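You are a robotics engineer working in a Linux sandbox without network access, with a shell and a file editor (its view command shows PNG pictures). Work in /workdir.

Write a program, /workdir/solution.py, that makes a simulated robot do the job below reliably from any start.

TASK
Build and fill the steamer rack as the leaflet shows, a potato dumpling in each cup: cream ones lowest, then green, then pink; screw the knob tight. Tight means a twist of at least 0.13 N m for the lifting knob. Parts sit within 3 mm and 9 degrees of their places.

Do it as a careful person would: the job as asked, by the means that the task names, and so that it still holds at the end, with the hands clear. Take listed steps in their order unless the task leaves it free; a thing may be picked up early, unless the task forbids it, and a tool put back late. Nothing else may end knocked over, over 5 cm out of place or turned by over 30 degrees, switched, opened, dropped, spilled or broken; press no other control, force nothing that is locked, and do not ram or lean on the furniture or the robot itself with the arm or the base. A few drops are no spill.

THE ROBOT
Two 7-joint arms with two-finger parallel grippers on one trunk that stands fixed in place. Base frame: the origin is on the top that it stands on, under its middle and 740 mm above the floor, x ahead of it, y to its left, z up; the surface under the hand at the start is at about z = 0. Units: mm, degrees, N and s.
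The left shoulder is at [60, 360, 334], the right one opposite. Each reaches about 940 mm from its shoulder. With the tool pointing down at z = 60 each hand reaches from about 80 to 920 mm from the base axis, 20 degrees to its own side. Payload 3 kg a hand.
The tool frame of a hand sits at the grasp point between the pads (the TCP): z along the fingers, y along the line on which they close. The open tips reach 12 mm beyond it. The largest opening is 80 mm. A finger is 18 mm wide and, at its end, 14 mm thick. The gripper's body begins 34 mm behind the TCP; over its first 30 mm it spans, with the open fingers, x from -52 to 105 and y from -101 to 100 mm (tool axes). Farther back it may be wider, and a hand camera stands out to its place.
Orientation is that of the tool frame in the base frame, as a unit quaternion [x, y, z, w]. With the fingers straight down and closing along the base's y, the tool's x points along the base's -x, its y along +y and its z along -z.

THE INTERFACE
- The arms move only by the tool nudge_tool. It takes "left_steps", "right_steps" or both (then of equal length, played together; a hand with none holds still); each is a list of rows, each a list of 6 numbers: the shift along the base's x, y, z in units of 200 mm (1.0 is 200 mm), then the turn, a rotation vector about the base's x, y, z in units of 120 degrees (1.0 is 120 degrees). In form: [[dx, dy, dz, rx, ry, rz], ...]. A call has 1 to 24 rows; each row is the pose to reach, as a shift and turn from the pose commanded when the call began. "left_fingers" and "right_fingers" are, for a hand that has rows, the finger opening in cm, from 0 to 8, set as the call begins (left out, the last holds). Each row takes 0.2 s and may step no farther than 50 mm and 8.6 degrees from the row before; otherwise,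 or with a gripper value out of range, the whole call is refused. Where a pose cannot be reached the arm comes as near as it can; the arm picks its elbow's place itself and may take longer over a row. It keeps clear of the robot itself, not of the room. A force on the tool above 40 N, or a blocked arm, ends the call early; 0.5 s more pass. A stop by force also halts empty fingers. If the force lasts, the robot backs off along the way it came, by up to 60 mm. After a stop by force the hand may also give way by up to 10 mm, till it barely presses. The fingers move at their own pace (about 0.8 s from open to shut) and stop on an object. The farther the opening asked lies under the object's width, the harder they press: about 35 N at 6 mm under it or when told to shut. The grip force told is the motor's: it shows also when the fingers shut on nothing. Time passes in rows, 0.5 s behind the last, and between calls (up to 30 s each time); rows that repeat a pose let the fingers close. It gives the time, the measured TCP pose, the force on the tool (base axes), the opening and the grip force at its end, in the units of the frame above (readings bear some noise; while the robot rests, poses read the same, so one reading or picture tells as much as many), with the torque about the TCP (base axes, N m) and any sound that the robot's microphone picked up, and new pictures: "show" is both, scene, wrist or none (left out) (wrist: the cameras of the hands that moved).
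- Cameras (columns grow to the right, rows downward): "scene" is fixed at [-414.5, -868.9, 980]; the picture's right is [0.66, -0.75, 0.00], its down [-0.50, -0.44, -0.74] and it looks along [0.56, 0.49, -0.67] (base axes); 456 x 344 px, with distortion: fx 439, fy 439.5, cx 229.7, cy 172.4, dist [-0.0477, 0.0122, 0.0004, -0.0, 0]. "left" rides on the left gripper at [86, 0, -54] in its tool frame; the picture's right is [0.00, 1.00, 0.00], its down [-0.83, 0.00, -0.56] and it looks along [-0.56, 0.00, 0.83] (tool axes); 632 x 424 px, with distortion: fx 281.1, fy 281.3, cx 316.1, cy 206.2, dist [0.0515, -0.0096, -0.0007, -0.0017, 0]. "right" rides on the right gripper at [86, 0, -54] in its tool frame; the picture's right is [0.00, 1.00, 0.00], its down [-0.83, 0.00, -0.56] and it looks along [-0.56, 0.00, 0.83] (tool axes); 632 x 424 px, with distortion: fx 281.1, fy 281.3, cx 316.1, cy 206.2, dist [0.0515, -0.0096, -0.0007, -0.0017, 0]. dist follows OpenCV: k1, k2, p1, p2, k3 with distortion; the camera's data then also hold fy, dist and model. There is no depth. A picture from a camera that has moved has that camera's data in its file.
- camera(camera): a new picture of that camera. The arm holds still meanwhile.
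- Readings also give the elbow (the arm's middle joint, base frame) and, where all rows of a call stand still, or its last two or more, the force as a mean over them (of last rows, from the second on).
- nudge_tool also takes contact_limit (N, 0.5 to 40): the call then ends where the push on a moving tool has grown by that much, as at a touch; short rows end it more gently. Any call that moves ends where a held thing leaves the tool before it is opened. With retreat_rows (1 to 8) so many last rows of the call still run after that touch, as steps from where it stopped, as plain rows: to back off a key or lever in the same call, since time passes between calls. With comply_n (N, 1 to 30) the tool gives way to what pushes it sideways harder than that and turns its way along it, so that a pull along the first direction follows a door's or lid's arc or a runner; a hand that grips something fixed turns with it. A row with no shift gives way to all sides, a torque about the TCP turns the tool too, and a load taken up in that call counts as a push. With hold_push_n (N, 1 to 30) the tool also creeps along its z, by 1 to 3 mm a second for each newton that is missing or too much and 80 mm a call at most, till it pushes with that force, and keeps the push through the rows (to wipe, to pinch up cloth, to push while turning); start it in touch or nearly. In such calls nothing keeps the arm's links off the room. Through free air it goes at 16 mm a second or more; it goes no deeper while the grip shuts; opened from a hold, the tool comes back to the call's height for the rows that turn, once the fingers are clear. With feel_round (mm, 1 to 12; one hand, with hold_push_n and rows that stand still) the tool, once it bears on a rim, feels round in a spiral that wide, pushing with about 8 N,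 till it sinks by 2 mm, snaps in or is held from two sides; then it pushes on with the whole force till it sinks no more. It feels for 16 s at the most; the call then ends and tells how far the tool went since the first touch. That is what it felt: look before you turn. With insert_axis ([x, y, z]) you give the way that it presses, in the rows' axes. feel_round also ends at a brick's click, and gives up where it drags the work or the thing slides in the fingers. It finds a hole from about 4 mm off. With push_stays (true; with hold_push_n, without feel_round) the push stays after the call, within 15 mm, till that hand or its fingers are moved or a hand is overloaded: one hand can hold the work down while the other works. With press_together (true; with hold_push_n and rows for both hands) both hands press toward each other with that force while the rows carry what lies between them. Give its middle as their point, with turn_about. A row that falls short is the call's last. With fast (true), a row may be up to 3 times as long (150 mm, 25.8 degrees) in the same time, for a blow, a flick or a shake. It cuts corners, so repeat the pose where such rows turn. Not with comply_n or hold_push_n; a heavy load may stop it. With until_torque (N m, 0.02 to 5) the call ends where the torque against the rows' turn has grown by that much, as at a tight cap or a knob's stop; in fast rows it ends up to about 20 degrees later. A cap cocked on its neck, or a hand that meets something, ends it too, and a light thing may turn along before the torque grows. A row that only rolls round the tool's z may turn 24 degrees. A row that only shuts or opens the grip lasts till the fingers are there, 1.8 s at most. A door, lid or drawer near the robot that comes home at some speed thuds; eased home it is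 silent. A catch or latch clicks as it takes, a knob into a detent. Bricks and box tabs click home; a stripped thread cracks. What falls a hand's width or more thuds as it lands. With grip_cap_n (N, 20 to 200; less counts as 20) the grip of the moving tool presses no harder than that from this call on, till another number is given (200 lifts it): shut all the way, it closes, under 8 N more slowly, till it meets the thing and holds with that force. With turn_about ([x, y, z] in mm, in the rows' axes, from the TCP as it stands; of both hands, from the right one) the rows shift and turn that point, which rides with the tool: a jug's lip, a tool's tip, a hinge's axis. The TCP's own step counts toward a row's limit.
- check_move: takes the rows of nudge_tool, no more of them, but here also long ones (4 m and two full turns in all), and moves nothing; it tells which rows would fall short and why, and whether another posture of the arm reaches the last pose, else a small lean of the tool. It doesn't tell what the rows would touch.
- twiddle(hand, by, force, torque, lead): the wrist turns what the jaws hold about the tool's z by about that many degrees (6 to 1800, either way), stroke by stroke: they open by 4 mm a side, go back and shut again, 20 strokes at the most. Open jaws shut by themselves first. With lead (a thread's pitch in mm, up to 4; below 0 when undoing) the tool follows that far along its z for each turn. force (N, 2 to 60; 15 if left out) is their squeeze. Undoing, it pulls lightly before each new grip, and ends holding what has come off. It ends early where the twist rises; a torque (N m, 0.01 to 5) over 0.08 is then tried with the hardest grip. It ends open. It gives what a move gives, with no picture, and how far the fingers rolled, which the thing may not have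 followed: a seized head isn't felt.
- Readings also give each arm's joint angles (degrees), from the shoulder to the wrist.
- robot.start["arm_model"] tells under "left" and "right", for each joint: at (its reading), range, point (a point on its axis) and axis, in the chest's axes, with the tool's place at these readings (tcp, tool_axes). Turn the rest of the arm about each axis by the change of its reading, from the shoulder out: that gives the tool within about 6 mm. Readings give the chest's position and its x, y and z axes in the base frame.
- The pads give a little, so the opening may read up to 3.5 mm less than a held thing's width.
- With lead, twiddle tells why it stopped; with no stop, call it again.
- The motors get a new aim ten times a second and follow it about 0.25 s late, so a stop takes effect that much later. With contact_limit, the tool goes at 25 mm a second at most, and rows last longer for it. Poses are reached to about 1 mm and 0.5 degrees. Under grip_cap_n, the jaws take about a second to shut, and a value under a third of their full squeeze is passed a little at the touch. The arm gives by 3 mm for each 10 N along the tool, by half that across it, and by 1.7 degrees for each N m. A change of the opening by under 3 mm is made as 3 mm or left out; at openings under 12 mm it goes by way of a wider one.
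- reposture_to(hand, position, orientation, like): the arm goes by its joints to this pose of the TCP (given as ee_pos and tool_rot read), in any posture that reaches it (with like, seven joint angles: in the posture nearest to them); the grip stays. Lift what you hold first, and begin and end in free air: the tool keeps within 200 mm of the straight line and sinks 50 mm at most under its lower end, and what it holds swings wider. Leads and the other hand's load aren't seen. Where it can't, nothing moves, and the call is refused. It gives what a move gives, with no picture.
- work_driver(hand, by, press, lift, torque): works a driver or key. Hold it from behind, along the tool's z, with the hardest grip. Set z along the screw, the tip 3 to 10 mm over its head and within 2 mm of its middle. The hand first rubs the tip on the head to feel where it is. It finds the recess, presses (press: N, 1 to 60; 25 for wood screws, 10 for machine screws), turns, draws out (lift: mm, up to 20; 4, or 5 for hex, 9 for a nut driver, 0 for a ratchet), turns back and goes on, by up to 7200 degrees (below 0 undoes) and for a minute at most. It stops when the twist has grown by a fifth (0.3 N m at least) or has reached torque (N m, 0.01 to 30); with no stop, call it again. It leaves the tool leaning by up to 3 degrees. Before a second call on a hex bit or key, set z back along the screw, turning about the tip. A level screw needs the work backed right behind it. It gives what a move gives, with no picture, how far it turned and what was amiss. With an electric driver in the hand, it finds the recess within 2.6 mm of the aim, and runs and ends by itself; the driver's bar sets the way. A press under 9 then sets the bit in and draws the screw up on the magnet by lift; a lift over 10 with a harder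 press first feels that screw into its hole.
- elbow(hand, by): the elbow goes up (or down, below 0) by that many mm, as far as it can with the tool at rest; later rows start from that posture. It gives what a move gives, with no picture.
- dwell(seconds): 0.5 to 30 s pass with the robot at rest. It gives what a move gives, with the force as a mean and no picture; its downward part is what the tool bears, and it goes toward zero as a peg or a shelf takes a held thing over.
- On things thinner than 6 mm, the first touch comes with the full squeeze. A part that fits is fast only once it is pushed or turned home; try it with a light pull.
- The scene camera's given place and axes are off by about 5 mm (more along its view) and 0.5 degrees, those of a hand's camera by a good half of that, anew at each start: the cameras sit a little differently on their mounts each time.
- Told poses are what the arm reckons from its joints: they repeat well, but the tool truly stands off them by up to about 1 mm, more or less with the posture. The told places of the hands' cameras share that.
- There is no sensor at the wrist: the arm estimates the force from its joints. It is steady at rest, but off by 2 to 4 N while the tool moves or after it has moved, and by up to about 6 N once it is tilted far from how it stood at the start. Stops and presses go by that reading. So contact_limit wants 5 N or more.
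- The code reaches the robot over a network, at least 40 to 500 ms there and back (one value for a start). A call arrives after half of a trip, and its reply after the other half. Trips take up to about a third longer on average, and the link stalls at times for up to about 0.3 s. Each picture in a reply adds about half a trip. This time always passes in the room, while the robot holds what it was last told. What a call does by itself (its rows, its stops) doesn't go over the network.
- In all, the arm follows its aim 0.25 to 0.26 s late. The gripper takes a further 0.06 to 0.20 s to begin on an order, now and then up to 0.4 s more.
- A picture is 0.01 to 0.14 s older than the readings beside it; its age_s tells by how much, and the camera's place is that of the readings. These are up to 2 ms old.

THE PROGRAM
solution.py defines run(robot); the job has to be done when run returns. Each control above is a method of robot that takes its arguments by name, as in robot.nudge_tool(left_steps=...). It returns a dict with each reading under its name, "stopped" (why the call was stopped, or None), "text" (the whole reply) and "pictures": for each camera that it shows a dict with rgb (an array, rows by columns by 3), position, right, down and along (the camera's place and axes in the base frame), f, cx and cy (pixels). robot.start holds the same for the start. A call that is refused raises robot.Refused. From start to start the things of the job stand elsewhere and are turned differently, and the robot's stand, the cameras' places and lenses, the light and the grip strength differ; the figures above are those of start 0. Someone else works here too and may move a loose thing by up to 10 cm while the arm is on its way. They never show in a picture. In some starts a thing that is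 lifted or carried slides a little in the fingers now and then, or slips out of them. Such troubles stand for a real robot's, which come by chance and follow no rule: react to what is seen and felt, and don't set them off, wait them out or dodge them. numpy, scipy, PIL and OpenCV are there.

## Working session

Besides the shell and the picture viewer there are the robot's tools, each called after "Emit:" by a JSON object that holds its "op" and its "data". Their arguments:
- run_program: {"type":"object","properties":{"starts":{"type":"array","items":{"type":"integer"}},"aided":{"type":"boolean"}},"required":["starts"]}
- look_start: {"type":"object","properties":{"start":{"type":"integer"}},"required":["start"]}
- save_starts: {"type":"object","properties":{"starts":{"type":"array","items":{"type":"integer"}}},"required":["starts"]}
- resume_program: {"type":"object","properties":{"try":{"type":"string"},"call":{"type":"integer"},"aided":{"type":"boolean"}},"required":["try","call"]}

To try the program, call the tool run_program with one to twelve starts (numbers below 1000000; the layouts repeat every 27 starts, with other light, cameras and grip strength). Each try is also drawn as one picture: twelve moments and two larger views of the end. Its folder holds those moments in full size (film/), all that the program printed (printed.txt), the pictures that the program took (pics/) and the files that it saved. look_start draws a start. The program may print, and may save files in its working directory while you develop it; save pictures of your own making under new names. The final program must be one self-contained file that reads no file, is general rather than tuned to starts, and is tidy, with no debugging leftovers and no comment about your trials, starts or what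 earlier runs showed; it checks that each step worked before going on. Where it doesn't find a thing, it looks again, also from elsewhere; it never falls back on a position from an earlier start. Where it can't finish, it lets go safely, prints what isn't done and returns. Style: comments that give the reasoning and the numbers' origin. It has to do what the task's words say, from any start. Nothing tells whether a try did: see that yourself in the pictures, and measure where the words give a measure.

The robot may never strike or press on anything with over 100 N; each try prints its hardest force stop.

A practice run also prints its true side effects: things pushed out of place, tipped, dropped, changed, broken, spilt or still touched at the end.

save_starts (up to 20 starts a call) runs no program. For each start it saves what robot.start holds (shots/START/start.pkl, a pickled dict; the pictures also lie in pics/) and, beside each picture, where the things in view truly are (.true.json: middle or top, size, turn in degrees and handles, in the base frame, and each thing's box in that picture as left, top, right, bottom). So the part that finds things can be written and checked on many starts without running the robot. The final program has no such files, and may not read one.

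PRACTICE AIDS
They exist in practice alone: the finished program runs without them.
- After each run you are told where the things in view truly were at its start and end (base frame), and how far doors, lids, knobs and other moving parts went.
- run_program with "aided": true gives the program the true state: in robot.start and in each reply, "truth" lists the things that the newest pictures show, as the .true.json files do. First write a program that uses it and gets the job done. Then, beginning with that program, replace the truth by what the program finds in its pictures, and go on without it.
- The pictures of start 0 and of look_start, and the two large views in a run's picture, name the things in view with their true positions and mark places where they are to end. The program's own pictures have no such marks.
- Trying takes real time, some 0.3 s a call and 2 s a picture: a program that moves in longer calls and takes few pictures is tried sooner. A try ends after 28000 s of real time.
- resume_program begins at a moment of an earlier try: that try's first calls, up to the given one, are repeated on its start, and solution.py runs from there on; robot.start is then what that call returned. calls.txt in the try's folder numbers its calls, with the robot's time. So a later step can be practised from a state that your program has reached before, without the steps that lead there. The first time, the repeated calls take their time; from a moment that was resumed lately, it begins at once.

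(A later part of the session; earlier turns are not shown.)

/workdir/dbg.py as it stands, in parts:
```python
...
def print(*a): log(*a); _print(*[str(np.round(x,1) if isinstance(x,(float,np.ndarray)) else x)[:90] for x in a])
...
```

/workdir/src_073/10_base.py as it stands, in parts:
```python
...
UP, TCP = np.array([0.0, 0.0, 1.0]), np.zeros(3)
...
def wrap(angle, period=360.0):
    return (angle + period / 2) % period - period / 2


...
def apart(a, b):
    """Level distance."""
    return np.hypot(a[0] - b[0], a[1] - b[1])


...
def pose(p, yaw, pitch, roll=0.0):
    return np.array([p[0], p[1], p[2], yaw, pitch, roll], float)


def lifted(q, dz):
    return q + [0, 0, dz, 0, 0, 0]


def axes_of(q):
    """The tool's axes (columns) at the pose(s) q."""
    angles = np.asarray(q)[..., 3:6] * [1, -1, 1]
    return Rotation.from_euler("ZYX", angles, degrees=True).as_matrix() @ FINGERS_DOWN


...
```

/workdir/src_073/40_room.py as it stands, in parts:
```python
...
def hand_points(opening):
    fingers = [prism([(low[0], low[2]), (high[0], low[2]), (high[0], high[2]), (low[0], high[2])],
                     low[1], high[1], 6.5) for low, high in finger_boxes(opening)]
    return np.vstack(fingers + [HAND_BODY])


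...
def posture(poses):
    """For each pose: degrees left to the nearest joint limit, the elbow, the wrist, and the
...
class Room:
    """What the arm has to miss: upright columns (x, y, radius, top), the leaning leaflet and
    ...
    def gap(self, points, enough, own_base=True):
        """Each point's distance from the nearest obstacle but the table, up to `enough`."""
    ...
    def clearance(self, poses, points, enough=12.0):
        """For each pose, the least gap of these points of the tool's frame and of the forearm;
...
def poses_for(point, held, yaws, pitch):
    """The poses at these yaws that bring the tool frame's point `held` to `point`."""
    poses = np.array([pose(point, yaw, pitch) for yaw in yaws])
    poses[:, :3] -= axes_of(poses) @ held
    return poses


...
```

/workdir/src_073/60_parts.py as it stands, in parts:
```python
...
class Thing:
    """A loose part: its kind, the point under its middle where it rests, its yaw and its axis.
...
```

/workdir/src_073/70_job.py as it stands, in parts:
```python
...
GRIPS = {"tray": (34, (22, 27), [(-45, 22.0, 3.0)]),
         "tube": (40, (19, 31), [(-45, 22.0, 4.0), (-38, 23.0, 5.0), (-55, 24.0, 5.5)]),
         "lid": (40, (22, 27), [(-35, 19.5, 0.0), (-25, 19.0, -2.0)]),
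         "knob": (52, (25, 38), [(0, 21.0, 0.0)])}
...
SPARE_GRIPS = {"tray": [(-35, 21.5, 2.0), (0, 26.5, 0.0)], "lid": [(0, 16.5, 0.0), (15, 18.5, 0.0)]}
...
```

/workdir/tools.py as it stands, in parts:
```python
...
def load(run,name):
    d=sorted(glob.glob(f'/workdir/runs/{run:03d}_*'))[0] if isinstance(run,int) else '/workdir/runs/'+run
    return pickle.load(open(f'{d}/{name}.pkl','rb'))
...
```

Emit:
{"op": "run_program", "data": {"starts": [301,302,303,304,305,306,307,308,309,310,311,312]}}

```text
start 301: the program ran to its end; ended at 1657 s after 1200 calls; force stops 0; side effects: none; picture: runs/073_start301/film.png
truly, at the start (base frame, mm): steamer foot middle [338.0, -215.0, 94.0], turned -77.0 degrees; plain dumpling middle [261.0, -599.0, 25.0], turned -76.0 degrees; plain dumpling middle [400.0, -563.0, 25.0], turned -76.0 degrees; plain dumpling middle [331.0, -581.0, 25.0], turned -76.0 degrees; plain dumpling middle [227.0, -467.0, 25.0], turned -76.0 degrees; steamer tray middle [275.0, -20.0, 9.0], turned -82.0 degrees; spacer tube middle [180.0, -158.0, 14.0], turned -94.0 degrees; spinach dumpling middle [383.0, -497.0, 25.0], turned -76.0 degrees; spinach dumpling middle [349.0, -366.0, 25.0], turned -76.0 degrees; spinach dumpling middle [244.0, -533.0, 25.0], turned -76.0 degrees; spinach dumpling middle [314.0, -515.0, 25.0], turned -76.0 degrees; steamer tray middle [465.0, -17.0, 9.0], turned -100.0 degrees; spacer tube middle [223.0, -156.0, 14.0], turned -100.0 degrees; beet dumpling middle [297.0, -449.0, 25.0], turned -76.0 degrees; beet dumpling middle [366.0, -431.0, 25.0], turned -76.0 degrees; beet dumpling middle [210.0, -402.0, 25.0], turned -76.0 degrees
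truly, at the end (base frame, mm): steamer foot middle [390.0, -200.0, 94.0], turned -64.0 degrees; plain dumpling middle [346.0, -184.0, 42.0], turned 48.0 degrees; plain dumpling middle [405.0, -156.0, 42.0], turned -34.0 degrees; steamer tray middle [390.0, -200.0, 79.0], turned -155.0 degrees; spinach dumpling middle [405.0, -155.0, 88.0], turned -49.0 degrees; spinach dumpling middle [345.0, -183.0, 88.0], turned 8.0 degrees; spinach dumpling middle [373.0, -244.0, 88.0], turned -109.0 degrees; spinach dumpling middle [435.0, -216.0, 88.0], turned -57.0 degrees; steamer tray middle [390.0, -200.0, 33.0], turned -154.0 degrees; spacer tube middle [223.0, -156.0, 14.0], turned -100.0 degrees; beet dumpling middle [297.0, -449.0, 25.0], turned -76.0 degrees; beet dumpling middle [366.0, -431.0, 25.0], turned -76.0 degrees; beet dumpling middle [210.0, -402.0, 25.0], turned -76.0 degrees; beet dumpling middle [280.0, -384.0, 25.0], turned -76.0 degrees; steamer tray middle [161.0, 217.0, 9.0], turned -61.0 degrees; spacer tube middle [389.0, -200.0, 102.0], turned -112.0 degrees
Looking again: the tray is not where it was
Looking again: there is no room to take the tray
Looking again: there is no room to take the tray
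Looking again: there is no room to take the tray
Looking again: there is no room to take the tray
Looking again: there is no room to take the tray
Looking again: there is no room to take the tray
Looking again: there is no room to take the tray
Looking again: there is no room to take the tray
Looking again: there is no room to take the tray
Looking again: there is no room to take the tray
Looking again: there is no room to take the tray
Not done: the leaflet's steps from the tray on.

start 302: the program ran to its end; ended at 1556 s after 857 calls; force stops 0; side effects: none; picture: runs/073_start302/film.png
truly, at the start (base frame, mm): steamer foot middle [328.0, -199.0, 94.0], turned -88.0 degrees; plain dumpling middle [230.0, -583.0, 25.0], turned -92.0 degrees; plain dumpling middle [374.0, -589.0, 25.0], turned -92.0 degrees; plain dumpling middle [302.0, -586.0, 25.0], turned -92.0 degrees; plain dumpling middle [235.0, -448.0, 25.0], turned -92.0 degrees; steamer tray middle [257.0, -28.0, 9.0], turned -86.0 degrees; spacer tube middle [198.0, -143.0, 14.0], turned -112.0 degrees; spinach dumpling middle [376.0, -521.0, 25.0], turned -92.0 degrees; spinach dumpling middle [382.0, -385.0, 25.0], turned -92.0 degrees; spinach dumpling middle [232.0, -516.0, 25.0], turned -92.0 degrees; spinach dumpling middle [304.0, -518.0, 25.0], turned -92.0 degrees; steamer tray middle [460.0, -10.0, 9.0], turned -104.0 degrees; spacer tube middle [177.0, -195.0, 14.0], turned -92.0 degrees; beet dumpling middle [307.0, -450.0, 25.0], turned -92.0 degrees; beet dumpling middle [379.0, -453.0, 25.0], turned -92.0 degrees; beet dumpling middle [238.0, -380.0, 25.0], turned -92.0 degrees
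truly, at the end (base frame, mm): steamer foot middle [372.0, -189.0, 94.0], turned -61.0 degrees; plain dumpling middle [358.0, -234.0, 41.0], turned -134.0 degrees; plain dumpling middle [326.0, -177.0, 41.0], turned 46.0 degrees; steamer tray middle [372.0, -189.0, 33.0], turned -61.0 degrees; spinach dumpling middle [361.0, -235.0, 87.0], turned -138.0 degrees; spinach dumpling middle [326.0, -180.0, 87.0], turned -19.0 degrees; steamer tray middle [372.0, -189.0, 79.0], turned -147.0 degrees; beet dumpling middle [359.0, -234.0, 133.0], turned -152.0 degrees; beet dumpling middle [325.0, -176.0, 133.0], turned 27.0 degrees; beet dumpling middle [417.0, -202.0, 133.0], turned -81.0 degrees; steamer tray middle [372.0, -189.0, 125.0], turned -61.0 degrees; drip cover middle [371.0, -189.0, 169.0], turned -152.0 degrees; lifting knob middle [372.0, -189.0, 190.0], turned -138.0 degrees; steamer leaflet middle [668.0, -265.0, 133.0], turned -91.0 degrees

start 303: the program ran to its end; ended at 1756 s after 806 calls; force stops 0; side effects: none; picture: runs/073_start303/film.png
truly, at the start (base frame, mm): steamer foot middle [337.0, -196.0, 94.0], turned -83.0 degrees; plain dumpling middle [272.0, -618.0, 25.0], turned -71.0 degrees; plain dumpling middle [409.0, -571.0, 25.0], turned -71.0 degrees; plain dumpling middle [341.0, -595.0, 25.0], turned -71.0 degrees; plain dumpling middle [228.0, -489.0, 25.0], turned -71.0 degrees; steamer tray middle [257.0, -20.0, 9.0], turned -88.0 degrees; spacer tube middle [186.0, -154.0, 14.0], turned -105.0 degrees; spinach dumpling middle [387.0, -507.0, 25.0], turned -71.0 degrees; spinach dumpling middle [342.0, -378.0, 25.0], turned -71.0 degrees; spinach dumpling middle [250.0, -554.0, 25.0], turned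 -71.0 degrees; spinach dumpling middle [318.0, -530.0, 25.0], turned -71.0 degrees; steamer tray middle [460.0, -10.0, 9.0], turned -104.0 degrees; spacer tube middle [206.0, -215.0, 14.0], turned -94.0 degrees; beet dumpling middle [296.0, -466.0, 25.0], turned -71.0 degrees; beet dumpling middle [364.0, -443.0, 25.0], turned -71.0 degrees; beet dumpling middle [206.0, -425.0, 25.0], turned -71.0 degrees
truly, at the end (base frame, mm): steamer foot middle [371.0, -187.0, 94.0], turned -62.0 degrees; plain dumpling middle [326.0, -173.0, 41.0], turned 49.0 degrees; plain dumpling middle [384.0, -141.0, 41.0], turned -33.0 degrees; steamer tray middle [372.0, -187.0, 79.0], turned -152.0 degrees; spinach dumpling middle [327.0, -173.0, 87.0], turned 9.0 degrees; spinach dumpling middle [385.0, -142.0, 87.0], turned 43.0 degrees; steamer tray middle [371.0, -187.0, 33.0], turned -152.0 degrees; beet dumpling middle [385.0, -142.0, 133.0], turned -15.0 degrees; beet dumpling middle [327.0, -174.0, 133.0], turned 52.0 degrees; steamer tray middle [371.0, -187.0, 125.0], turned -61.0 degrees; drip cover middle [371.0, -187.0, 169.0], turned -150.0 degrees; lifting knob middle [371.0, -187.0, 190.0], turned -128.0 degrees; steamer leaflet middle [689.0, -179.0, 133.0], turned -85.0 degrees

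start 304: the program ran to its end; ended at 1840 s after 977 calls; force stops 0; side effects: none; picture: runs/073_start304/film.png
truly, at the start (base frame, mm): steamer foot middle [393.0, -225.0, 94.0], turned -108.0 degrees; plain dumpling middle [223.0, -590.0, 25.0], turned -101.0 degrees; plain dumpling middle [365.0, -617.0, 25.0], turned -101.0 degrees; plain dumpling middle [294.0, -603.0, 25.0], turned -101.0 degrees; plain dumpling middle [249.0, -456.0, 25.0], turned -101.0 degrees; spacer tube middle [273.0, -258.0, 14.0], turned -66.0 degrees; spinach dumpling middle [378.0, -550.0, 25.0], turned -101.0 degrees; spinach dumpling middle [404.0, -417.0, 25.0], turned -101.0 degrees; spinach dumpling middle [236.0, -523.0, 25.0], turned -101.0 degrees; spinach dumpling middle [307.0, -537.0, 25.0], turned -101.0 degrees; steamer tray middle [455.0, -20.0, 9.0], turned -103.0 degrees; beet dumpling middle [320.0, -470.0, 25.0], turned -101.0 degrees; beet dumpling middle [391.0, -484.0, 25.0], turned -101.0 degrees; beet dumpling middle [262.0, -389.0, 25.0], turned -101.0 degrees; beet dumpling middle [333.0, -403.0, 25.0], turned -101.0 degrees; steamer tray middle [245.0, 187.0, 9.0], turned -62.0 degrees
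truly, at the end (base frame, mm): steamer foot middle [406.0, -213.0, 94.0], turned -67.0 degrees; plain dumpling middle [389.0, -257.0, 41.0], turned -143.0 degrees; steamer tray middle [406.0, -213.0, 79.0], turned -157.0 degrees; spinach dumpling middle [389.0, -257.0, 87.0], turned -152.0 degrees; steamer tray middle [406.0, -213.0, 33.0], turned -157.0 degrees; beet dumpling middle [449.0, -230.0, 133.0], turned -69.0 degrees; beet dumpling middle [388.0, -256.0, 133.0], turned -178.0 degrees; beet dumpling middle [362.0, -196.0, 133.0], turned -65.0 degrees; steamer tray middle [406.0, -213.0, 125.0], turned -67.0 degrees; drip cover middle [406.0, -213.0, 169.0], turned -69.0 degrees; lifting knob middle [406.0, -213.0, 190.0], turned -125.0 degrees; steamer leaflet middle [683.0, -137.0, 133.0], turned -89.0 degrees
Looking again: the pink dumpling is not in the fingers as it was

start 305: the program ran to its end; ended at 1422 s after 817 calls; force stops 0; side effects: none; picture: runs/073_start305/film.png
truly, at the start (base frame, mm): steamer foot middle [343.0, -200.0, 94.0], turned -98.0 degrees; plain dumpling middle [202.0, -554.0, 25.0], turned -110.0 degrees; plain dumpling middle [338.0, -602.0, 25.0], turned -110.0 degrees; plain dumpling middle [270.0, -578.0, 25.0], turned -110.0 degrees; plain dumpling middle [248.0, -426.0, 25.0], turned -110.0 degrees; steamer tray middle [275.0, -20.0, 9.0], turned -82.0 degrees; spacer tube middle [191.0, -141.0, 14.0], turned -116.0 degrees; spinach dumpling middle [361.0, -538.0, 25.0], turned -110.0 degrees; spinach dumpling middle [407.0, -410.0, 25.0], turned -110.0 degrees; spinach dumpling middle [225.0, -490.0, 25.0], turned -110.0 degrees; spinach dumpling middle [293.0, -514.0, 25.0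], turned -110.0 degrees; steamer tray middle [460.0, -10.0, 9.0], turned -104.0 degrees; spacer tube middle [192.0, -207.0, 14.0], turned -99.0 degrees; beet dumpling middle [316.0, -450.0, 25.0], turned -110.0 degrees; beet dumpling middle [384.0, -474.0, 25.0], turned -110.0 degrees; beet dumpling middle [271.0, -362.0, 25.0], turned -110.0 degrees
truly, at the end (base frame, mm): steamer tray middle [353.0, -175.0, 33.0], turned -148.0 degrees; steamer tray middle [353.0, -176.0, 79.0], turned -148.0 degrees; beet dumpling middle [363.0, -131.0, 133.0], turned -49.0 degrees; beet dumpling middle [307.0, -166.0, 133.0], turned -16.0 degrees; steamer tray middle [353.0, -176.0, 125.0], turned -58.0 degrees; drip cover middle [353.0, -176.0, 169.0], turned -149.0 degrees; lifting knob middle [353.0, -176.0, 190.0], turned -142.0 degrees; steamer leaflet middle [677.0, -180.0, 133.0], turned -89.0 degrees

start 306: the program ran to its end; ended at 1576 s after 816 calls; force stops 0; side effects: none; picture: runs/073_start306/film.png
truly, at the start (base frame, mm): steamer foot middle [333.0, -230.0, 94.0], turned -89.0 degrees; plain dumpling middle [226.0, -611.0, 25.0], turned -94.0 degrees; plain dumpling middle [370.0, -621.0, 25.0], turned -94.0 degrees; plain dumpling middle [298.0, -616.0, 25.0], turned -94.0 degrees; plain dumpling middle [236.0, -475.0, 25.0], turned -94.0 degrees; steamer tray middle [253.0, -17.0, 9.0], turned -93.0 degrees; spinach dumpling middle [375.0, -554.0, 25.0], turned -94.0 degrees; spinach dumpling middle [385.0, -418.0, 25.0], turned -94.0 degrees; spinach dumpling middle [231.0, -543.0, 25.0], turned -94.0 degrees; spinach dumpling middle [303.0, -548.0, 25.0], turned -94.0 degrees; steamer tray middle [474.0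, -19.0, 9.0], turned -103.0 degrees; beet dumpling middle [308.0, -481.0, 25.0], turned -94.0 degrees; beet dumpling middle [380.0, -486.0, 25.0], turned -94.0 degrees; beet dumpling middle [241.0, -407.0, 25.0], turned -94.0 degrees; beet dumpling middle [313.0, -413.0, 25.0], turned -94.0 degrees; steamer tray middle [211.0, 177.0, 9.0], turned -51.0 degrees
truly, at the end (base frame, mm): steamer foot middle [388.0, -201.0, 94.0], turned -64.0 degrees; plain dumpling middle [375.0, -247.0, 41.0], turned -111.0 degrees; steamer tray middle [388.0, -201.0, 79.0], turned -152.0 degrees; spinach dumpling middle [342.0, -188.0, 87.0], turned 5.0 degrees; spinach dumpling middle [374.0, -245.0, 87.0], turned -106.0 degrees; steamer tray middle [388.0, -201.0, 33.0], turned -150.0 degrees; beet dumpling middle [343.0, -187.0, 133.0], turned 12.0 degrees; beet dumpling middle [372.0, -245.0, 133.0], turned -147.0 degrees; steamer tray middle [388.0, -201.0, 125.0], turned -64.0 degrees; drip cover middle [388.0, -201.0, 169.0], turned -65.0 degrees; lifting knob middle [388.0, -201.0, 190.0], turned -153.0 degrees; steamer leaflet middle [692.0, -225.0, 133.0], turned -93.0 degrees

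start 307: the program ran to its end; ended at 1574 s after 878 calls; force stops 0; side effects: none; picture: runs/073_start307/film.png
truly, at the start (base frame, mm): steamer foot middle [396.0, -215.0, 94.0], turned -102.0 degrees; plain dumpling middle [270.0, -609.0, 25.0], turned -72.0 degrees; plain dumpling middle [406.0, -564.0, 25.0], turned -72.0 degrees; plain dumpling middle [338.0, -587.0, 25.0], turned -72.0 degrees; plain dumpling middle [227.0, -480.0, 25.0], turned -72.0 degrees; spinach dumpling middle [385.0, -499.0, 25.0], turned -72.0 degrees; spinach dumpling middle [342.0, -370.0, 25.0], turned -72.0 degrees; spinach dumpling middle [248.0, -545.0, 25.0], turned -72.0 degrees; spinach dumpling middle [317.0, -522.0, 25.0], turned -72.0 degrees; steamer tray middle [474.0, -21.0, 9.0], turned -106.0 degrees; beet dumpling middle [295.0, -458.0, 25.0], turned -72.0 degrees; beet dumpling middle [364.0, -435.0, 25.0], turned -72.0 degrees; beet dumpling middle [205.0, -416.0, 25.0], turned -72.0 degrees; beet dumpling middle [274.0, -393.0, 25.0], turned -72.0 degrees; steamer tray middle [245.0, 176.0, 9.0], turned -72.0 degrees; drip cover middle [439.0, 209.0, 7.0], turned -63.0 degrees
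truly, at the end (base frame, mm): steamer foot middle [406.0, -215.0, 94.0], turned -67.0 degrees; plain dumpling middle [389.0, -259.0, 41.0], turned -126.0 degrees; steamer tray middle [406.0, -215.0, 33.0], turned -157.0 degrees; spinach dumpling middle [362.0, -199.0, 87.0], turned 11.0 degrees; spinach dumpling middle [390.0, -259.0, 87.0], turned -106.0 degrees; steamer tray middle [406.0, -215.0, 79.0], turned -156.0 degrees; beet dumpling middle [362.0, -197.0, 133.0], turned 36.0 degrees; beet dumpling middle [389.0, -259.0, 133.0], turned -135.0 degrees; steamer tray middle [406.0, -215.0, 125.0], turned -67.0 degrees; drip cover middle [406.0, -215.0, 169.0], turned -68.0 degrees; lifting knob middle [406.0, -215.0, 190.0], turned -146.0 degrees; steamer leaflet middle [706.0, -188.0, 133.0], turned -88.0 degrees
Looking again: the tray is not where it was

start 308: the program ran to its end; ended at 1435 s after 825 calls; force stops 0; side effects: none; picture: runs/073_start308/film.png
truly, at the start (base frame, mm): steamer foot middle [333.0, -199.0, 94.0], turned -94.0 degrees; plain dumpling middle [241.0, -617.0, 25.0], turned -89.0 degrees; plain dumpling middle [385.0, -615.0, 25.0], turned -89.0 degrees; plain dumpling middle [313.0, -616.0, 25.0], turned -89.0 degrees; plain dumpling middle [239.0, -481.0, 25.0], turned -89.0 degrees; steamer tray middle [257.0, -21.0, 9.0], turned -87.0 degrees; spacer tube middle [188.0, -156.0, 14.0], turned -94.0 degrees; spinach dumpling middle [384.0, -547.0, 25.0], turned -89.0 degrees; spinach dumpling middle [383.0, -411.0, 25.0], turned -89.0 degrees; spinach dumpling middle [240.0, -549.0, 25.0], turned -89.0 degrees; spinach dumpling middle [312.0, -548.0, 25.0], turned -89.0 degrees; steamer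 tray middle [454.0, -18.0, 9.0], turned -94.0 degrees; spacer tube middle [228.0, -169.0, 14.0], turned -97.0 degrees; beet dumpling middle [311.0, -480.0, 25.0], turned -89.0 degrees; beet dumpling middle [383.0, -479.0, 25.0], turned -89.0 degrees; beet dumpling middle [239.0, -413.0, 25.0], turned -89.0 degrees
truly, at the end (base frame, mm): steamer tray middle [362.0, -193.0, 79.0], turned -152.0 degrees; steamer tray middle [362.0, -192.0, 33.0], turned -153.0 degrees; beet dumpling middle [317.0, -180.0, 133.0], turned 21.0 degrees; beet dumpling middle [376.0, -148.0, 133.0], turned -39.0 degrees; steamer tray middle [362.0, -193.0, 125.0], turned -62.0 degrees; drip cover middle [362.0, -193.0, 169.0], turned -62.0 degrees; lifting knob middle [362.0, -192.0, 190.0], turned -141.0 degrees; steamer leaflet middle [689.0, -290.0, 133.0], turned -90.0 degrees

start 309: the program ran to its end; ended at 1654 s after 868 calls; force stops 0; side effects: none; picture: runs/073_start309/film.png
truly, at the start (base frame, mm): steamer foot middle [378.0, -217.0, 94.0], turned -78.0 degrees; plain dumpling middle [227.0, -615.0, 25.0], turned -85.0 degrees; plain dumpling middle [370.0, -601.0, 25.0], turned -85.0 degrees; plain dumpling middle [299.0, -608.0, 25.0], turned -85.0 degrees; plain dumpling middle [214.0, -479.0, 25.0], turned -85.0 degrees; steamer tray middle [276.0, -30.0, 9.0], turned -84.0 degrees; spinach dumpling middle [364.0, -533.0, 25.0], turned -85.0 degrees; spinach dumpling middle [351.0, -398.0, 25.0], turned -85.0 degrees; spinach dumpling middle [220.0, -547.0, 25.0], turned -85.0 degrees; spinach dumpling middle [292.0, -540.0, 25.0], turned -85.0 degrees; steamer tray middle [491.0, -21.0, 9.0], turned -102.0 degrees;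 beet dumpling middle [286.0, -472.0, 25.0], turned -85.0 degrees; beet dumpling middle [357.0, -465.0, 25.0], turned -85.0 degrees; beet dumpling middle [207.0, -411.0, 25.0], turned -85.0 degrees; beet dumpling middle [279.0, -405.0, 25.0], turned -85.0 degrees; spacer tube middle [229.0, -299.0, 14.0], turned -123.0 degrees
truly, at the end (base frame, mm): steamer foot middle [396.0, -218.0, 94.0], turned -67.0 degrees; plain dumpling middle [352.0, -200.0, 41.0], turned 48.0 degrees; plain dumpling middle [377.0, -260.0, 41.0], turned -114.0 degrees; steamer tray middle [396.0, -218.0, 79.0], turned -156.0 degrees; spinach dumpling middle [352.0, -201.0, 87.0], turned 6.0 degrees; spinach dumpling middle [378.0, -261.0, 87.0], turned -106.0 degrees; steamer tray middle [396.0, -218.0, 33.0], turned -158.0 degrees; beet dumpling middle [378.0, -262.0, 133.0], turned -147.0 degrees; beet dumpling middle [351.0, -200.0, 133.0], turned 27.0 degrees; steamer tray middle [395.0, -218.0, 125.0], turned -68.0 degrees; drip cover middle [396.0, -218.0, 169.0], turned -66.0 degrees; lifting knob middle [396.0, -218.0, 190.0], turned -129.0 degrees; steamer leaflet middle [703.0, -110.0, 133.0], turned -92.0 degrees
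Looking again: the knob is not where it seemed to be

start 310: the program ran to its end; ended at 1956 s after 1026 calls; force stops 0; side effects: none; picture: runs/073_start310/film.png
truly, at the start (base frame, mm): steamer foot middle [345.0, -219.0, 94.0], turned -113.0 degrees; plain dumpling middle [255.0, -600.0, 25.0], turned -87.0 degrees; plain dumpling middle [399.0, -592.0, 25.0], turned -87.0 degrees; plain dumpling middle [327.0, -596.0, 25.0], turned -87.0 degrees; plain dumpling middle [248.0, -464.0, 25.0], turned -87.0 degrees; steamer tray middle [248.0, -20.0, 9.0], turned -82.0 degrees; spinach dumpling middle [395.0, -524.0, 25.0], turned -87.0 degrees; spinach dumpling middle [388.0, -389.0, 25.0], turned -87.0 degrees; spinach dumpling middle [252.0, -532.0, 25.0], turned -87.0 degrees; spinach dumpling middle [323.0, -528.0, 25.0], turned -87.0 degrees; steamer tray middle [436.0, -8.0, 9.0], turned -94.0 degrees; beet dumpling middle [320.0, -460.0, 25.0], turned -87.0 degrees; beet dumpling middle [392.0, -456.0, 25.0], turned -87.0 degrees; beet dumpling middle [244.0, -396.0, 25.0], turned -87.0 degrees; beet dumpling middle [316.0, -392.0, 25.0], turned -87.0 degrees; steamer tray middle [186.0, 175.0, 9.0], turned -37.0 degrees
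truly, at the end (base frame, mm): steamer foot middle [377.0, -204.0, 94.0], turned -154.0 degrees; plain dumpling middle [359.0, -247.0, 41.0], turned -119.0 degrees; steamer tray middle [378.0, -204.0, 79.0], turned -62.0 degrees; spinach dumpling middle [362.0, -250.0, 87.0], turned -142.0 degrees; steamer tray middle [378.0, -204.0, 33.0], turned -158.0 degrees; beet dumpling middle [333.0, -190.0, 133.0], turned 12.0 degrees; beet dumpling middle [362.0, -249.0, 133.0], turned -142.0 degrees; beet dumpling middle [422.0, -220.0, 133.0], turned -43.0 degrees; steamer tray middle [378.0, -204.0, 125.0], turned 27.0 degrees; drip cover middle [377.0, -205.0, 169.0], turned -155.0 degrees; lifting knob middle [377.0, -204.0, 190.0], turned -158.0 degrees; steamer leaflet middle [672.0, -201.0, 133.0], turned -92.0 degrees
Looking again: a move was cut short: stopped in row 8 (right hand): the held thing left the tool; the commanded pose is now the measured one
Looking again: a move was cut short: stopped in row 3 (right hand): the held thing left the tool; the commanded pose is now the measured one

start 311: the program ran to its end; ended at 1566 s after 813 calls; force stops 0; side effects: none; picture: runs/073_start311/film.png
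truly, at the start (base frame, mm): steamer foot middle [350.0, -215.0, 94.0], turned -62.0 degrees; plain dumpling middle [254.0, -621.0, 25.0], turned -69.0 degrees; plain dumpling middle [388.0, -569.0, 25.0], turned -69.0 degrees; plain dumpling middle [321.0, -595.0, 25.0], turned -69.0 degrees; plain dumpling middle [205.0, -495.0, 25.0], turned -69.0 degrees; steamer tray middle [263.0, -23.0, 9.0], turned -93.0 degrees; spacer tube middle [164.0, -220.0, 14.0], turned -118.0 degrees; spinach dumpling middle [363.0, -505.0, 25.0], turned -69.0 degrees; spinach dumpling middle [314.0, -379.0, 25.0], turned -69.0 degrees; spinach dumpling middle [229.0, -558.0, 25.0], turned -69.0 degrees; spinach dumpling middle [296.0, -532.0, 25.0], turned -69.0 degrees; steamer tray middle [476.0, -12.0, 9.0], turned -95.0 degrees; spacer tube middle [200.0, -137.0, 14.0], turned -111.0 degrees; beet dumpling middle [272.0, -469.0, 25.0], turned -69.0 degrees; beet dumpling middle [339.0, -442.0, 25.0], turned -69.0 degrees; beet dumpling middle [180.0, -432.0, 25.0], turned -69.0 degrees
truly, at the end (base frame, mm): steamer foot middle [388.0, -201.0, 94.0], turned -65.0 degrees; plain dumpling middle [405.0, -156.0, 41.0], turned -32.0 degrees; plain dumpling middle [345.0, -185.0, 41.0], turned 58.0 degrees; steamer tray middle [388.0, -201.0, 79.0], turned -154.0 degrees; spinach dumpling middle [404.0, -156.0, 87.0], turned -38.0 degrees; spinach dumpling middle [344.0, -186.0, 87.0], turned 47.0 degrees; steamer tray middle [388.0, -200.0, 33.0], turned -155.0 degrees; beet dumpling middle [345.0, -185.0, 133.0], turned 50.0 degrees; beet dumpling middle [404.0, -157.0, 133.0], turned -21.0 degrees; beet dumpling middle [371.0, -246.0, 133.0], turned -143.0 degrees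; steamer tray middle [388.0, -201.0, 125.0], turned -65.0 degrees; drip cover middle [388.0, -201.0, 169.0], turned -155.0 degrees; lifting knob middle [388.0, -201.0, 190.0], turned -101.0 degrees; steamer leaflet middle [706.0, -219.0, 133.0], turned -92.0 degrees

start 312: the program ran to its end; ended at 1482 s after 894 calls; force stops 0; side effects: none; picture: runs/073_start312/film.png
truly, at the start (base frame, mm): steamer foot middle [377.0, -229.0, 94.0], turned -108.0 degrees; plain dumpling middle [250.0, -588.0, 25.0], turned -89.0 degrees; plain dumpling middle [394.0, -584.0, 25.0], turned -89.0 degrees; plain dumpling middle [322.0, -586.0, 25.0], turned -89.0 degrees; plain dumpling middle [247.0, -452.0, 25.0], turned -89.0 degrees; steamer tray middle [267.0, -16.0, 9.0], turned -86.0 degrees; spacer tube middle [178.0, -161.0, 14.0], turned -118.0 degrees; spinach dumpling middle [393.0, -516.0, 25.0], turned -89.0 degrees; spinach dumpling middle [390.0, -380.0, 25.0], turned -89.0 degrees; spinach dumpling middle [249.0, -520.0, 25.0], turned -89.0 degrees; spinach dumpling middle [321.0, -518.0, 25.0], turned -89.0 degrees; steamer tray middle [460.0, -10.0, 9.0], turned -104.0 degrees; spacer tube middle [258.0, -197.0, 14.0], turned -89.0 degrees; beet dumpling middle [319.0, -450.0, 25.0], turned -89.0 degrees; beet dumpling middle [391.0, -448.0, 25.0], turned -89.0 degrees; beet dumpling middle [246.0, -384.0, 25.0], turned -89.0 degrees
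truly, at the end (base frame, mm): steamer foot middle [387.0, -199.0, 94.0], turned -64.0 degrees; plain dumpling middle [371.0, -243.0, 41.0], turned -113.0 degrees; steamer tray middle [387.0, -199.0, 79.0], turned -154.0 degrees; spinach dumpling middle [372.0, -244.0, 87.0], turned -125.0 degrees; steamer tray middle [387.0, -199.0, 33.0], turned -154.0 degrees; beet dumpling middle [344.0, -184.0, 133.0], turned 16.0 degrees; beet dumpling middle [372.0, -243.0, 133.0], turned -146.0 degrees; steamer tray middle [387.0, -199.0, 125.0], turned -64.0 degrees; drip cover middle [387.0, -199.0, 169.0], turned -152.0 degrees; lifting knob middle [387.0, -199.0, 190.0], turned -175.0 degrees; steamer leaflet middle [699.0, -95.0, 133.0], turned -89.0 degrees
Looking again: the hand has no room at the post
```

```bash
cd /workdir; cat > t109.py <<'E'
from dev import *
import re
for r in sorted(glob.glob('runs/07[02]*')+glob.glob('runs/066*')):
    L=open(r+'/log.txt').read().splitlines(); out=[]; rest=None
    for l in L:
        if l.startswith('   lowest'): rest=l.split()[-1]
        m=re.match(r'\s+seated \[(.*)\] (\S+) (\S+)',l)
        if m and np.linalg.norm(np.array(m.group(1).split(),float))<2.5: out.append('%s(r%s)'%(round(float(m.group(2)),1),rest))
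    last={}
    for f in sorted(glob.glob(r+'/[0-9]*.pkl'))[-14:]:
        for t in pickle.load(open(f,'rb')).get('truth') or []:
            if t['name'] in('steamer tray','steamer foot','drip cover'): last[int(round(t['centre'][2]/4)*4)]=t['yaw']
    foot=last.get(96,last.get(92))
    print(r[5:],' '.join(out),'| true',None if foot is None else [int(wrap(last[z]-foot,90)) for z in sorted(last) if z not in(92,96)])
E
python3 t109.py | cut -c1-110
```

```text
066_start162 -0.0(r51) 0.3(r6) 0.1(r0) | true [0, 0]
066_start163 -0.2(r51) 1.1(r3) 0.2(r0) | true [0, 1, 0]
066_start164 -1.9(r51) 0.1(r6) 0.2(r0) | true [-2, 0]
066_start165 -0.2(r51) 2.6(r3) 0.0(r0) | true [1, 4]
066_start166 -0.0(r51) 0.1(r3) 0.3(r0) | true [0, 1]
066_start167 0.0(r51) -0.1(r3) -0.1(r0) | true [0, 0, 0]
066_start168 0.1(r51) -0.2(r3) -0.1(r0) | true [0, 1, -1]
066_start169 -2.1(r51) 0.2(r3) -0.1(r0) | true [-1, 0]
066_start170 -2.8(r48) 0.1(r6) 0.1(r0) | true [-3, 0]
066_start171 0.1(r51) -0.3(r6) -0.1(r0) | true [0, -1]
066_start172 0.0(r51) -0.2(r6) -0.1(r0) | true [0, 3]
066_start174 -0.1(r51) -0.0(r3) -0.1(r0) | true [0, 2, 0, -1, -1, -1]
070_start175 -0.6(r51) -0.0(r3) -0.2(r0) | true [0, 1]
070_start177 -1.9(r51) -0.4(r3) 0.1(r0) | true [-3, 5]
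070_start178 -0.2(r51) -0.5(r3) -0.2(r0) | true [0, 0]
070_start179 0.3(r51) -0.1(r3) 0.2(r0) | true [0, 2]
070_start180 -1.1(r51) 0.1(r3) 0.0(r0) | true [-1, 2]
070_start181 0.1(r51) -0.0(r3) 0.2(r0) | true [1, 3]
070_start182 0.0(r51) 0.1(r3) | true [0, 1]
070_start183 -0.2(r51) 0.0(r3) 0.3(r0) | true [0, -1]
070_start184 -0.8(r51) -5.6(r6) -0.2(r0) | true [-1, -2, 0]
070_start185 0.8(r51) 0.5(r3) 0.1(r0) | true [1, 3]
070_start186 -0.2(r51) -0.2(r3) 1.5(r0) | true [0, 0]
070_start187 -0.0(r51) 0.1(r3) -0.1(r0) | true [0, 0, 0]
072_start188 0.0(r51) 0.2(r3) 0.5(r0) | true [0, 0]
072_start189 -0.0(r51) -0.0(r6) 0.0(r0) | true [0, 1]
072_start190 0.4(r51) 0.0(r3) 0.1(r0) | true [1, 0, 0]
072_start191 -0.0(r51) 0.0(r3) -0.2(r0) | true [0, 0]
072_start192 -0.2(r51) -0.1(r6) 0.1(r0) | true [0, 0]
072_start193 -0.2(r51) 0.3(r3) 0.0(r0) | true [0, -1]
072_start194 2.3(r51) -0.5(r6) -0.0(r0) | true [2, 0]
072_start195 -0.2(r51) 0.1(r3) -0.1(r0) | true [0, 0]
072_start196 0.0(r51) -0.1(r3) -0.1(r0) | true [1, 0]
072_start197 0.2(r51) -0.2(r3) 0.2(r0) | true [0, 0]
072_start198 -0.1(r51) -0.2(r3) 0.1(r0) | true [0, 0, 0]
072_start199 -0.2(r51) -0.3(r3) -0.1(r0) | true [0, 1]
```

View /workdir/runs/073_start301/film.png

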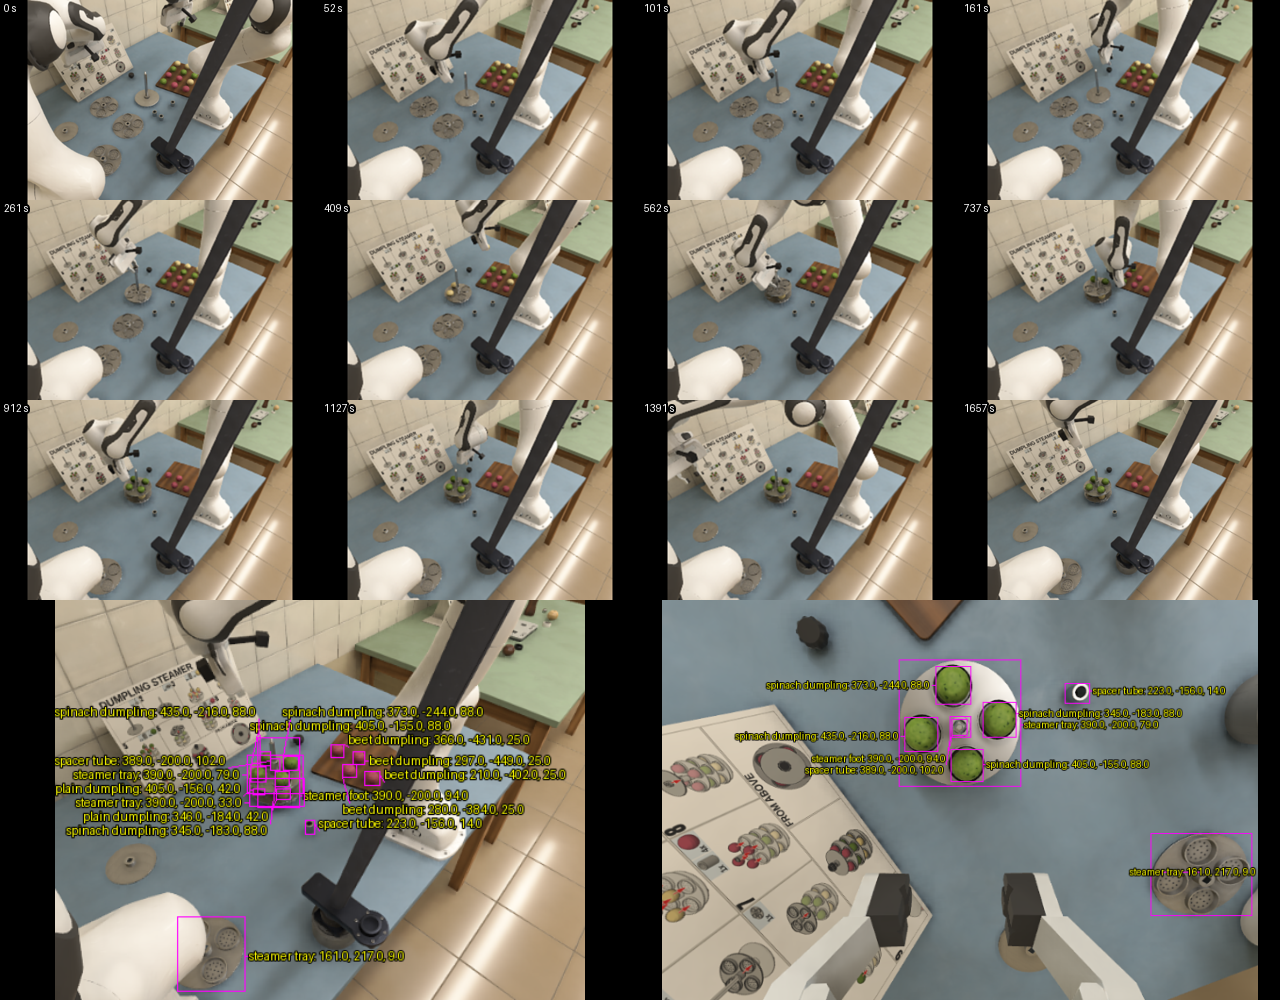

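```bash
cd /workdir; cat > t110.py <<'E'
from dev import *
import re
for r in sys.argv[1:]:
    r='runs/'+r; marks=[(int(l.split()[6]),l.split()[2]) for l in open(r+'/log.txt') if l.startswith('# ')]
    hist={}; foot=None
    for f in sorted(glob.glob(r+'/[0-9]*.pkl')):
        n=int(f[-7:-4]); T=pickle.load(open(f,'rb')).get('truth') or []
        for t in T:
            if t['name']=='steamer foot': foot=t
        for t in T:
            if t['name']=='steamer tray' and foot and apart(t['centre'],foot['centre'])<3:
                z=t['centre'][2]; k=int(round((z-33)/46))
                if abs(z-33-46*k)<2 and k<3:
                    w=wrap(t['yaw']-foot['yaw'],90); h=hist.setdefault(k,[])
                    if not h or abs(h[-1][1]-w)>1.1: h.append((n,w))
    print(r[5:],' '.join('%s%d'%(k[:2],p) for p,k in marks))
    for k,h in hist.items(): print('   tray',k,' '.join('%d:%d'%x for x in h))
E
python3 t110.py 070_start177 066_start172 066_start165 070_start181 070_start185 070_start184 070_start180 070_start179 | cut -c1-230
```

```text
070_start177 tr9 tr16 tr19 tu32 cr38 cr43 cr48 cr53 tr63 tu73 gr79 gr84 gr89 gr94 tr104 tu114 pi120 pi125 pi130 pi135 li145 kn158 tw164
   tray 0 32:-3
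   tray 1 73:5
066_start172 tr9 tr16 tu26 tu27 tu35 cr47 cr52 cr57 cr62 cr72 cr82 tr92 tu102 tu103 tu111 gr123 gr128 gr133 gr138 tr148 tr151 tu164 pi170 pi175 pi180 pi185 li195 li202 li214 kn226 tw232
   tray 0 26:0
   tray 1 102:2
066_start165 tr9 tr16 tr19 tr25 tr33 tr41 tr49 tu62 cr68 cr73 cr78 cr83 tr93 tu102 gr108 gr113 gr118 gr123 tr133 tr137 tr149 tu161 pi167 pi172 pi177 pi182 li192 li197 li209 kn225 tw231
   tray 0 62:1
   tray 1 102:4
070_start181 tr9 tr12 tr20 tr27 tr30 tr36 tu49 cr55 cr60 cr65 cr70 tr80 tu89 gr95 gr100 gr105 gr110 tr120 tu130 pi136 pi141 pi146 pi151 li161 kn170 tw176
   tray 0 49:1
   tray 1 89:3
070_start185 tr9 tr16 tr19 tu31 cr37 cr42 cr47 cr52 tr62 tu76 gr82 gr87 gr92 gr97 tr107 tu117 pi123 pi128 pi133 pi138 li148 kn161 tw167
   tray 0 31:1
   tray 1 76:3
070_start184 tr9 tr16 tr19 tu32 cr38 cr43 cr48 cr53 tr63 tu73 gr79 gr84 gr89 gr92 gr102 gr113 gr115 gr126 gr137 tr147 tr152 tr164 tu177 pi183 pi188 pi193 pi198 li208 kn217 tw223
   tray 0 32:-1
   tray 1 73:-3
   tray 2 177:0
070_start180 tr9 tr16 tu26 cr32 cr37 cr42 cr47 tr57 tu67 gr73 gr78 gr83 gr88 tr98 tu107 pi113 pi118 pi123 pi128 li138 kn147 tw153
   tray 0 26:-1
   tray 1 67:1
070_start179 tr9 tr16 tr19 tu31 cr37 cr42 cr47 cr52 tr62 tu72 tu73 tu81 gr93 gr98 gr103 gr108 tr118 tu128 pi134 pi139 pi144 pi149 li159 kn168 tw174
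   tray 0 31:0
   tray 1 72:2
```

```bash
cd /workdir; cat > t111.py <<'E'
from dev import *
for r in sys.argv[1:]:
    print(r)
    for f in sorted(glob.glob('runs/%s/state*.pkl'%r)):
        st=pickle.load(open(f,'rb')); R=st['rack']; k=int(f[-6:-4])
        L=[l for l in open('runs/%s/log.txt'%r) if l.startswith('# %d '%k)]
        if not L or L[0].split()[2] not in('tube','tray','lid'): continue
        n=int(L[0].split()[6]); T=[]
        for m in range(n,max(n-4,0),-1):
            T=pickle.load(open('runs/%s/%03d.pkl'%(r,m),'rb')).get('truth') or []
            if any('foot' in t['name'] for t in T): break
        print('  ',k,L[0].split()[2],'rack yaw %.1f twist %.1f'%(R['yaw']%90,R['twist']),[(t['name'][8:12],int(t['centre'][2]),int(t['yaw']%90)) for t in T if t['name'] in('steamer foot','steamer tray') and apart(t['centre'],R['post'])<5])
E
python3 t111.py 070_start177 070_start181 070_start185 | cut -c1-170; grep "^   post\|^   seated" runs/070_start177/log.txt | cut -c1-90
```

```text
070_start177
   0 tray rack yaw 71.0 twist 0.0 [('foot', 94, 72)]
   1 tray rack yaw 25.6 twist 0.0 [('foot', 94, 26)]
   2 tray rack yaw 25.6 twist 0.0 [('foot', 94, 26)]
   3 tube rack yaw 25.4 twist -1.9 [('foot', 94, 26), ('tray', 33, 23)]
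   8 tray rack yaw 25.4 twist -1.9 [('foot', 94, 26), ('tray', 33, 23)]
   9 tube rack yaw 31.6 twist -0.4 [('foot', 94, 26), ('tray', 79, 31), ('tray', 33, 23)]
   14 tray rack yaw 31.6 twist -0.4 [('foot', 94, 26), ('tray', 79, 31), ('tray', 33, 23)]
   15 tube rack yaw 25.5 twist 0.0 [('foot', 94, 26), ('tray', 79, 31), ('tray', 33, 23)]
   20 lid rack yaw 25.5 twist 0.0 [('foot', 94, 26), ('tray', 79, 31), ('tray', 33, 23)]
070_start181
   0 tray rack yaw 5.9 twist 0.0 [('foot', 94, 6)]
   1 tray rack yaw 5.9 twist 0.0 [('foot', 94, 6)]
   2 tray rack yaw 5.4 twist 0.0 [('foot', 94, 6)]
   3 tray rack yaw 25.3 twist 0.0 [('foot', 94, 26)]
   4 tray rack yaw 25.3 twist 0.0 [('foot', 94, 26)]
   5 tray rack yaw 25.3 twist 0.0 [('foot', 94, 26)]
   6 tube rack yaw 26.2 twist 0.1 [('foot', 94, 26), ('tray', 33, 27)]
   11 tray rack yaw 26.2 twist 0.1 [('foot', 94, 26), ('tray', 33, 27)]
   12 tube rack yaw 28.8 twist -0.0 [('foot', 94, 26), ('tray', 79, 29), ('tray', 33, 27)]
   17 tray rack yaw 28.8 twist -0.0 [('foot', 94, 26), ('tray', 79, 29), ('tray', 33, 27)]
   18 tube rack yaw 26.1 twist 0.2 [('foot', 94, 26), ('tray', 79, 29), ('tray', 33, 27)]
   23 lid rack yaw 26.1 twist 0.2 [('foot', 94, 26), ('tray', 79, 29), ('tray', 33, 27)]
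070_start185
   0 tray rack yaw 64.4 twist 0.0 [('foot', 94, 66)]
   1 tray rack yaw 22.7 twist 0.0 [('foot', 94, 23)]
   2 tray rack yaw 22.7 twist 0.0 [('foot', 94, 23)]
   3 tube rack yaw 22.8 twist 0.8 [('foot', 94, 23), ('tray', 33, 24)]
   8 tray rack yaw 22.8 twist 0.8 [('foot', 94, 23), ('tray', 33, 24)]
   9 tube rack yaw 25.2 twist 0.5 [('foot', 94, 23), ('tray', 79, 26), ('tray', 33, 24)]
   14 tray rack yaw 25.2 twist 0.5 [('foot', 94, 23), ('tray', 79, 26), ('tray', 33, 24)]
   15 tube rack yaw 22.5 twist 0.1 [('foot', 94, 23), ('tray', 79, 26), ('tray', 33, 24)]
   20 lid rack yaw 22.5 twist 0.1 [('foot', 94, 23), ('tray', 79, 26), ('tray', 33, 24)]
   post [-0.8  0.1  0. ] -18.99
   post [0.3 0.6 0. ] -0.44
   post [-0.1  0.1  0. ] -0.18
   seated [ 0.1  -0.64  0.09] -1.92 0.09
   post [-0.2  0.1  0. ] 6.17
   seated [-0.22 -0.12 -0.21] -0.36 0.01
   post [-0.2  0.2  0. ] -6.04
   seated [ 0.13 -0.44  0.13] 0.05 0.04
   post [-1.9 -0.3  0. ] -0.57
```

```bash
cd /workdir; cat > t112.py <<'E'
from dev import *
room=Room([],None)
th=Thing('tray',np.array([161.,217,0]),-61)
for pitch,height,short in GRIPS['tray'][2]+SPARE_GRIPS['tray']+[(-20,22,1),(15,26.5,0),(25,22,-1),(35,22,-2)]:
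    yaws=th.yaw+np.arange(-270,361,90); held=axes_of(pose(UP,0,pitch)).T@[-short,0,-height]
    P=poses_for(th.at,held,yaws,pitch); pts=hand_points(34)
    sp=np.min([posture(lifted(P,dz))[0] for dz in (0,25,50)],0)
    hand=[room.gap(pts@axes_of(q).T+q[:3],50).min() for q in P]
    cl=room.clearance(P,pts)
    print(pitch,' | '.join('%d: s%d h%d c%d'%x for x in zip(yaws,sp,hand,cl) if x[1]>-30))
E
python3 t112.py; python3 - <<'E'
import glob,json,pickle,numpy as np
P=[]
for f in sorted(glob.glob('/workdir/runs/07[02]*/state00.pkl')+glob.glob('/workdir/runs/06[36]*/state00.pkl')):
    for t in pickle.load(open(f,'rb'))['things']:
        if t['kind'] in('tray','lid','knob','tube'): P.append((t['kind']+('3' if t['kind']=='tray' and t['at'][1]>100 else '2' if t['kind']=='tray' and t['at'][0]>380 else ''),*t['at'][:2]))
for k in sorted({p[0] for p in P}):
    a=np.array([p[1:] for p in P if p[0]==k]); print(k,a.min(0).round(),a.max(0).round())
E
```

```text
-45 -61: s-25 h50 c-99 | 29: s11 h-16 c-16 | 119: s11 h-72 c-72 | 209: s11 h-21 c-21 | 299: s-24 h50 c-99
-35 -61: s-25 h34 c-99 | 29: s11 h-18 c-18 | 119: s11 h-54 c-54 | 209: s11 h-21 c-21 | 299: s-24 h34 c-99
0 -61: s-26 h-25 c-99 | 29: s11 h-21 c-21 | 119: s11 h27 c-6 | 209: s11 h-21 c-21 | 299: s-23 h-25 c-99
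-20 -61: s-26 h5 c-99 | 29: s11 h-21 c-21 | 119: s11 h-20 c-20 | 209: s11 h-21 c-21 | 299: s-23 h5 c-99
15 -61: s-26 h-39 c-99 | 29: s11 h-21 c-21 | 119: s11 h40 c-1 | 209: s11 h-21 c-21 | 299: s-23 h-39 c-99
25 -61: s-26 h-45 c-99 | 29: s11 h-21 c-21 | 119: s11 h50 c6 | 209: s11 h-20 c-20 | 299: s-23 h-45 c-99
35 -61: s-26 h-54 c-99 | 29: s7 h-21 c-21 | 119: s5 h50 c11 | 209: s11 h-18 c-18 | 299: s-23 h-54 c-99
knob [ 448. -430.] [ 550. -214.]
lid [355. 158.] [568. 221.]
tray [225. -36.] [278. -14.]
tray2 [424. -64.] [492.  -6.]
tray3 [164. 167.] [281. 207.]
tube [ 162. -318.] [ 339. -128.]
```

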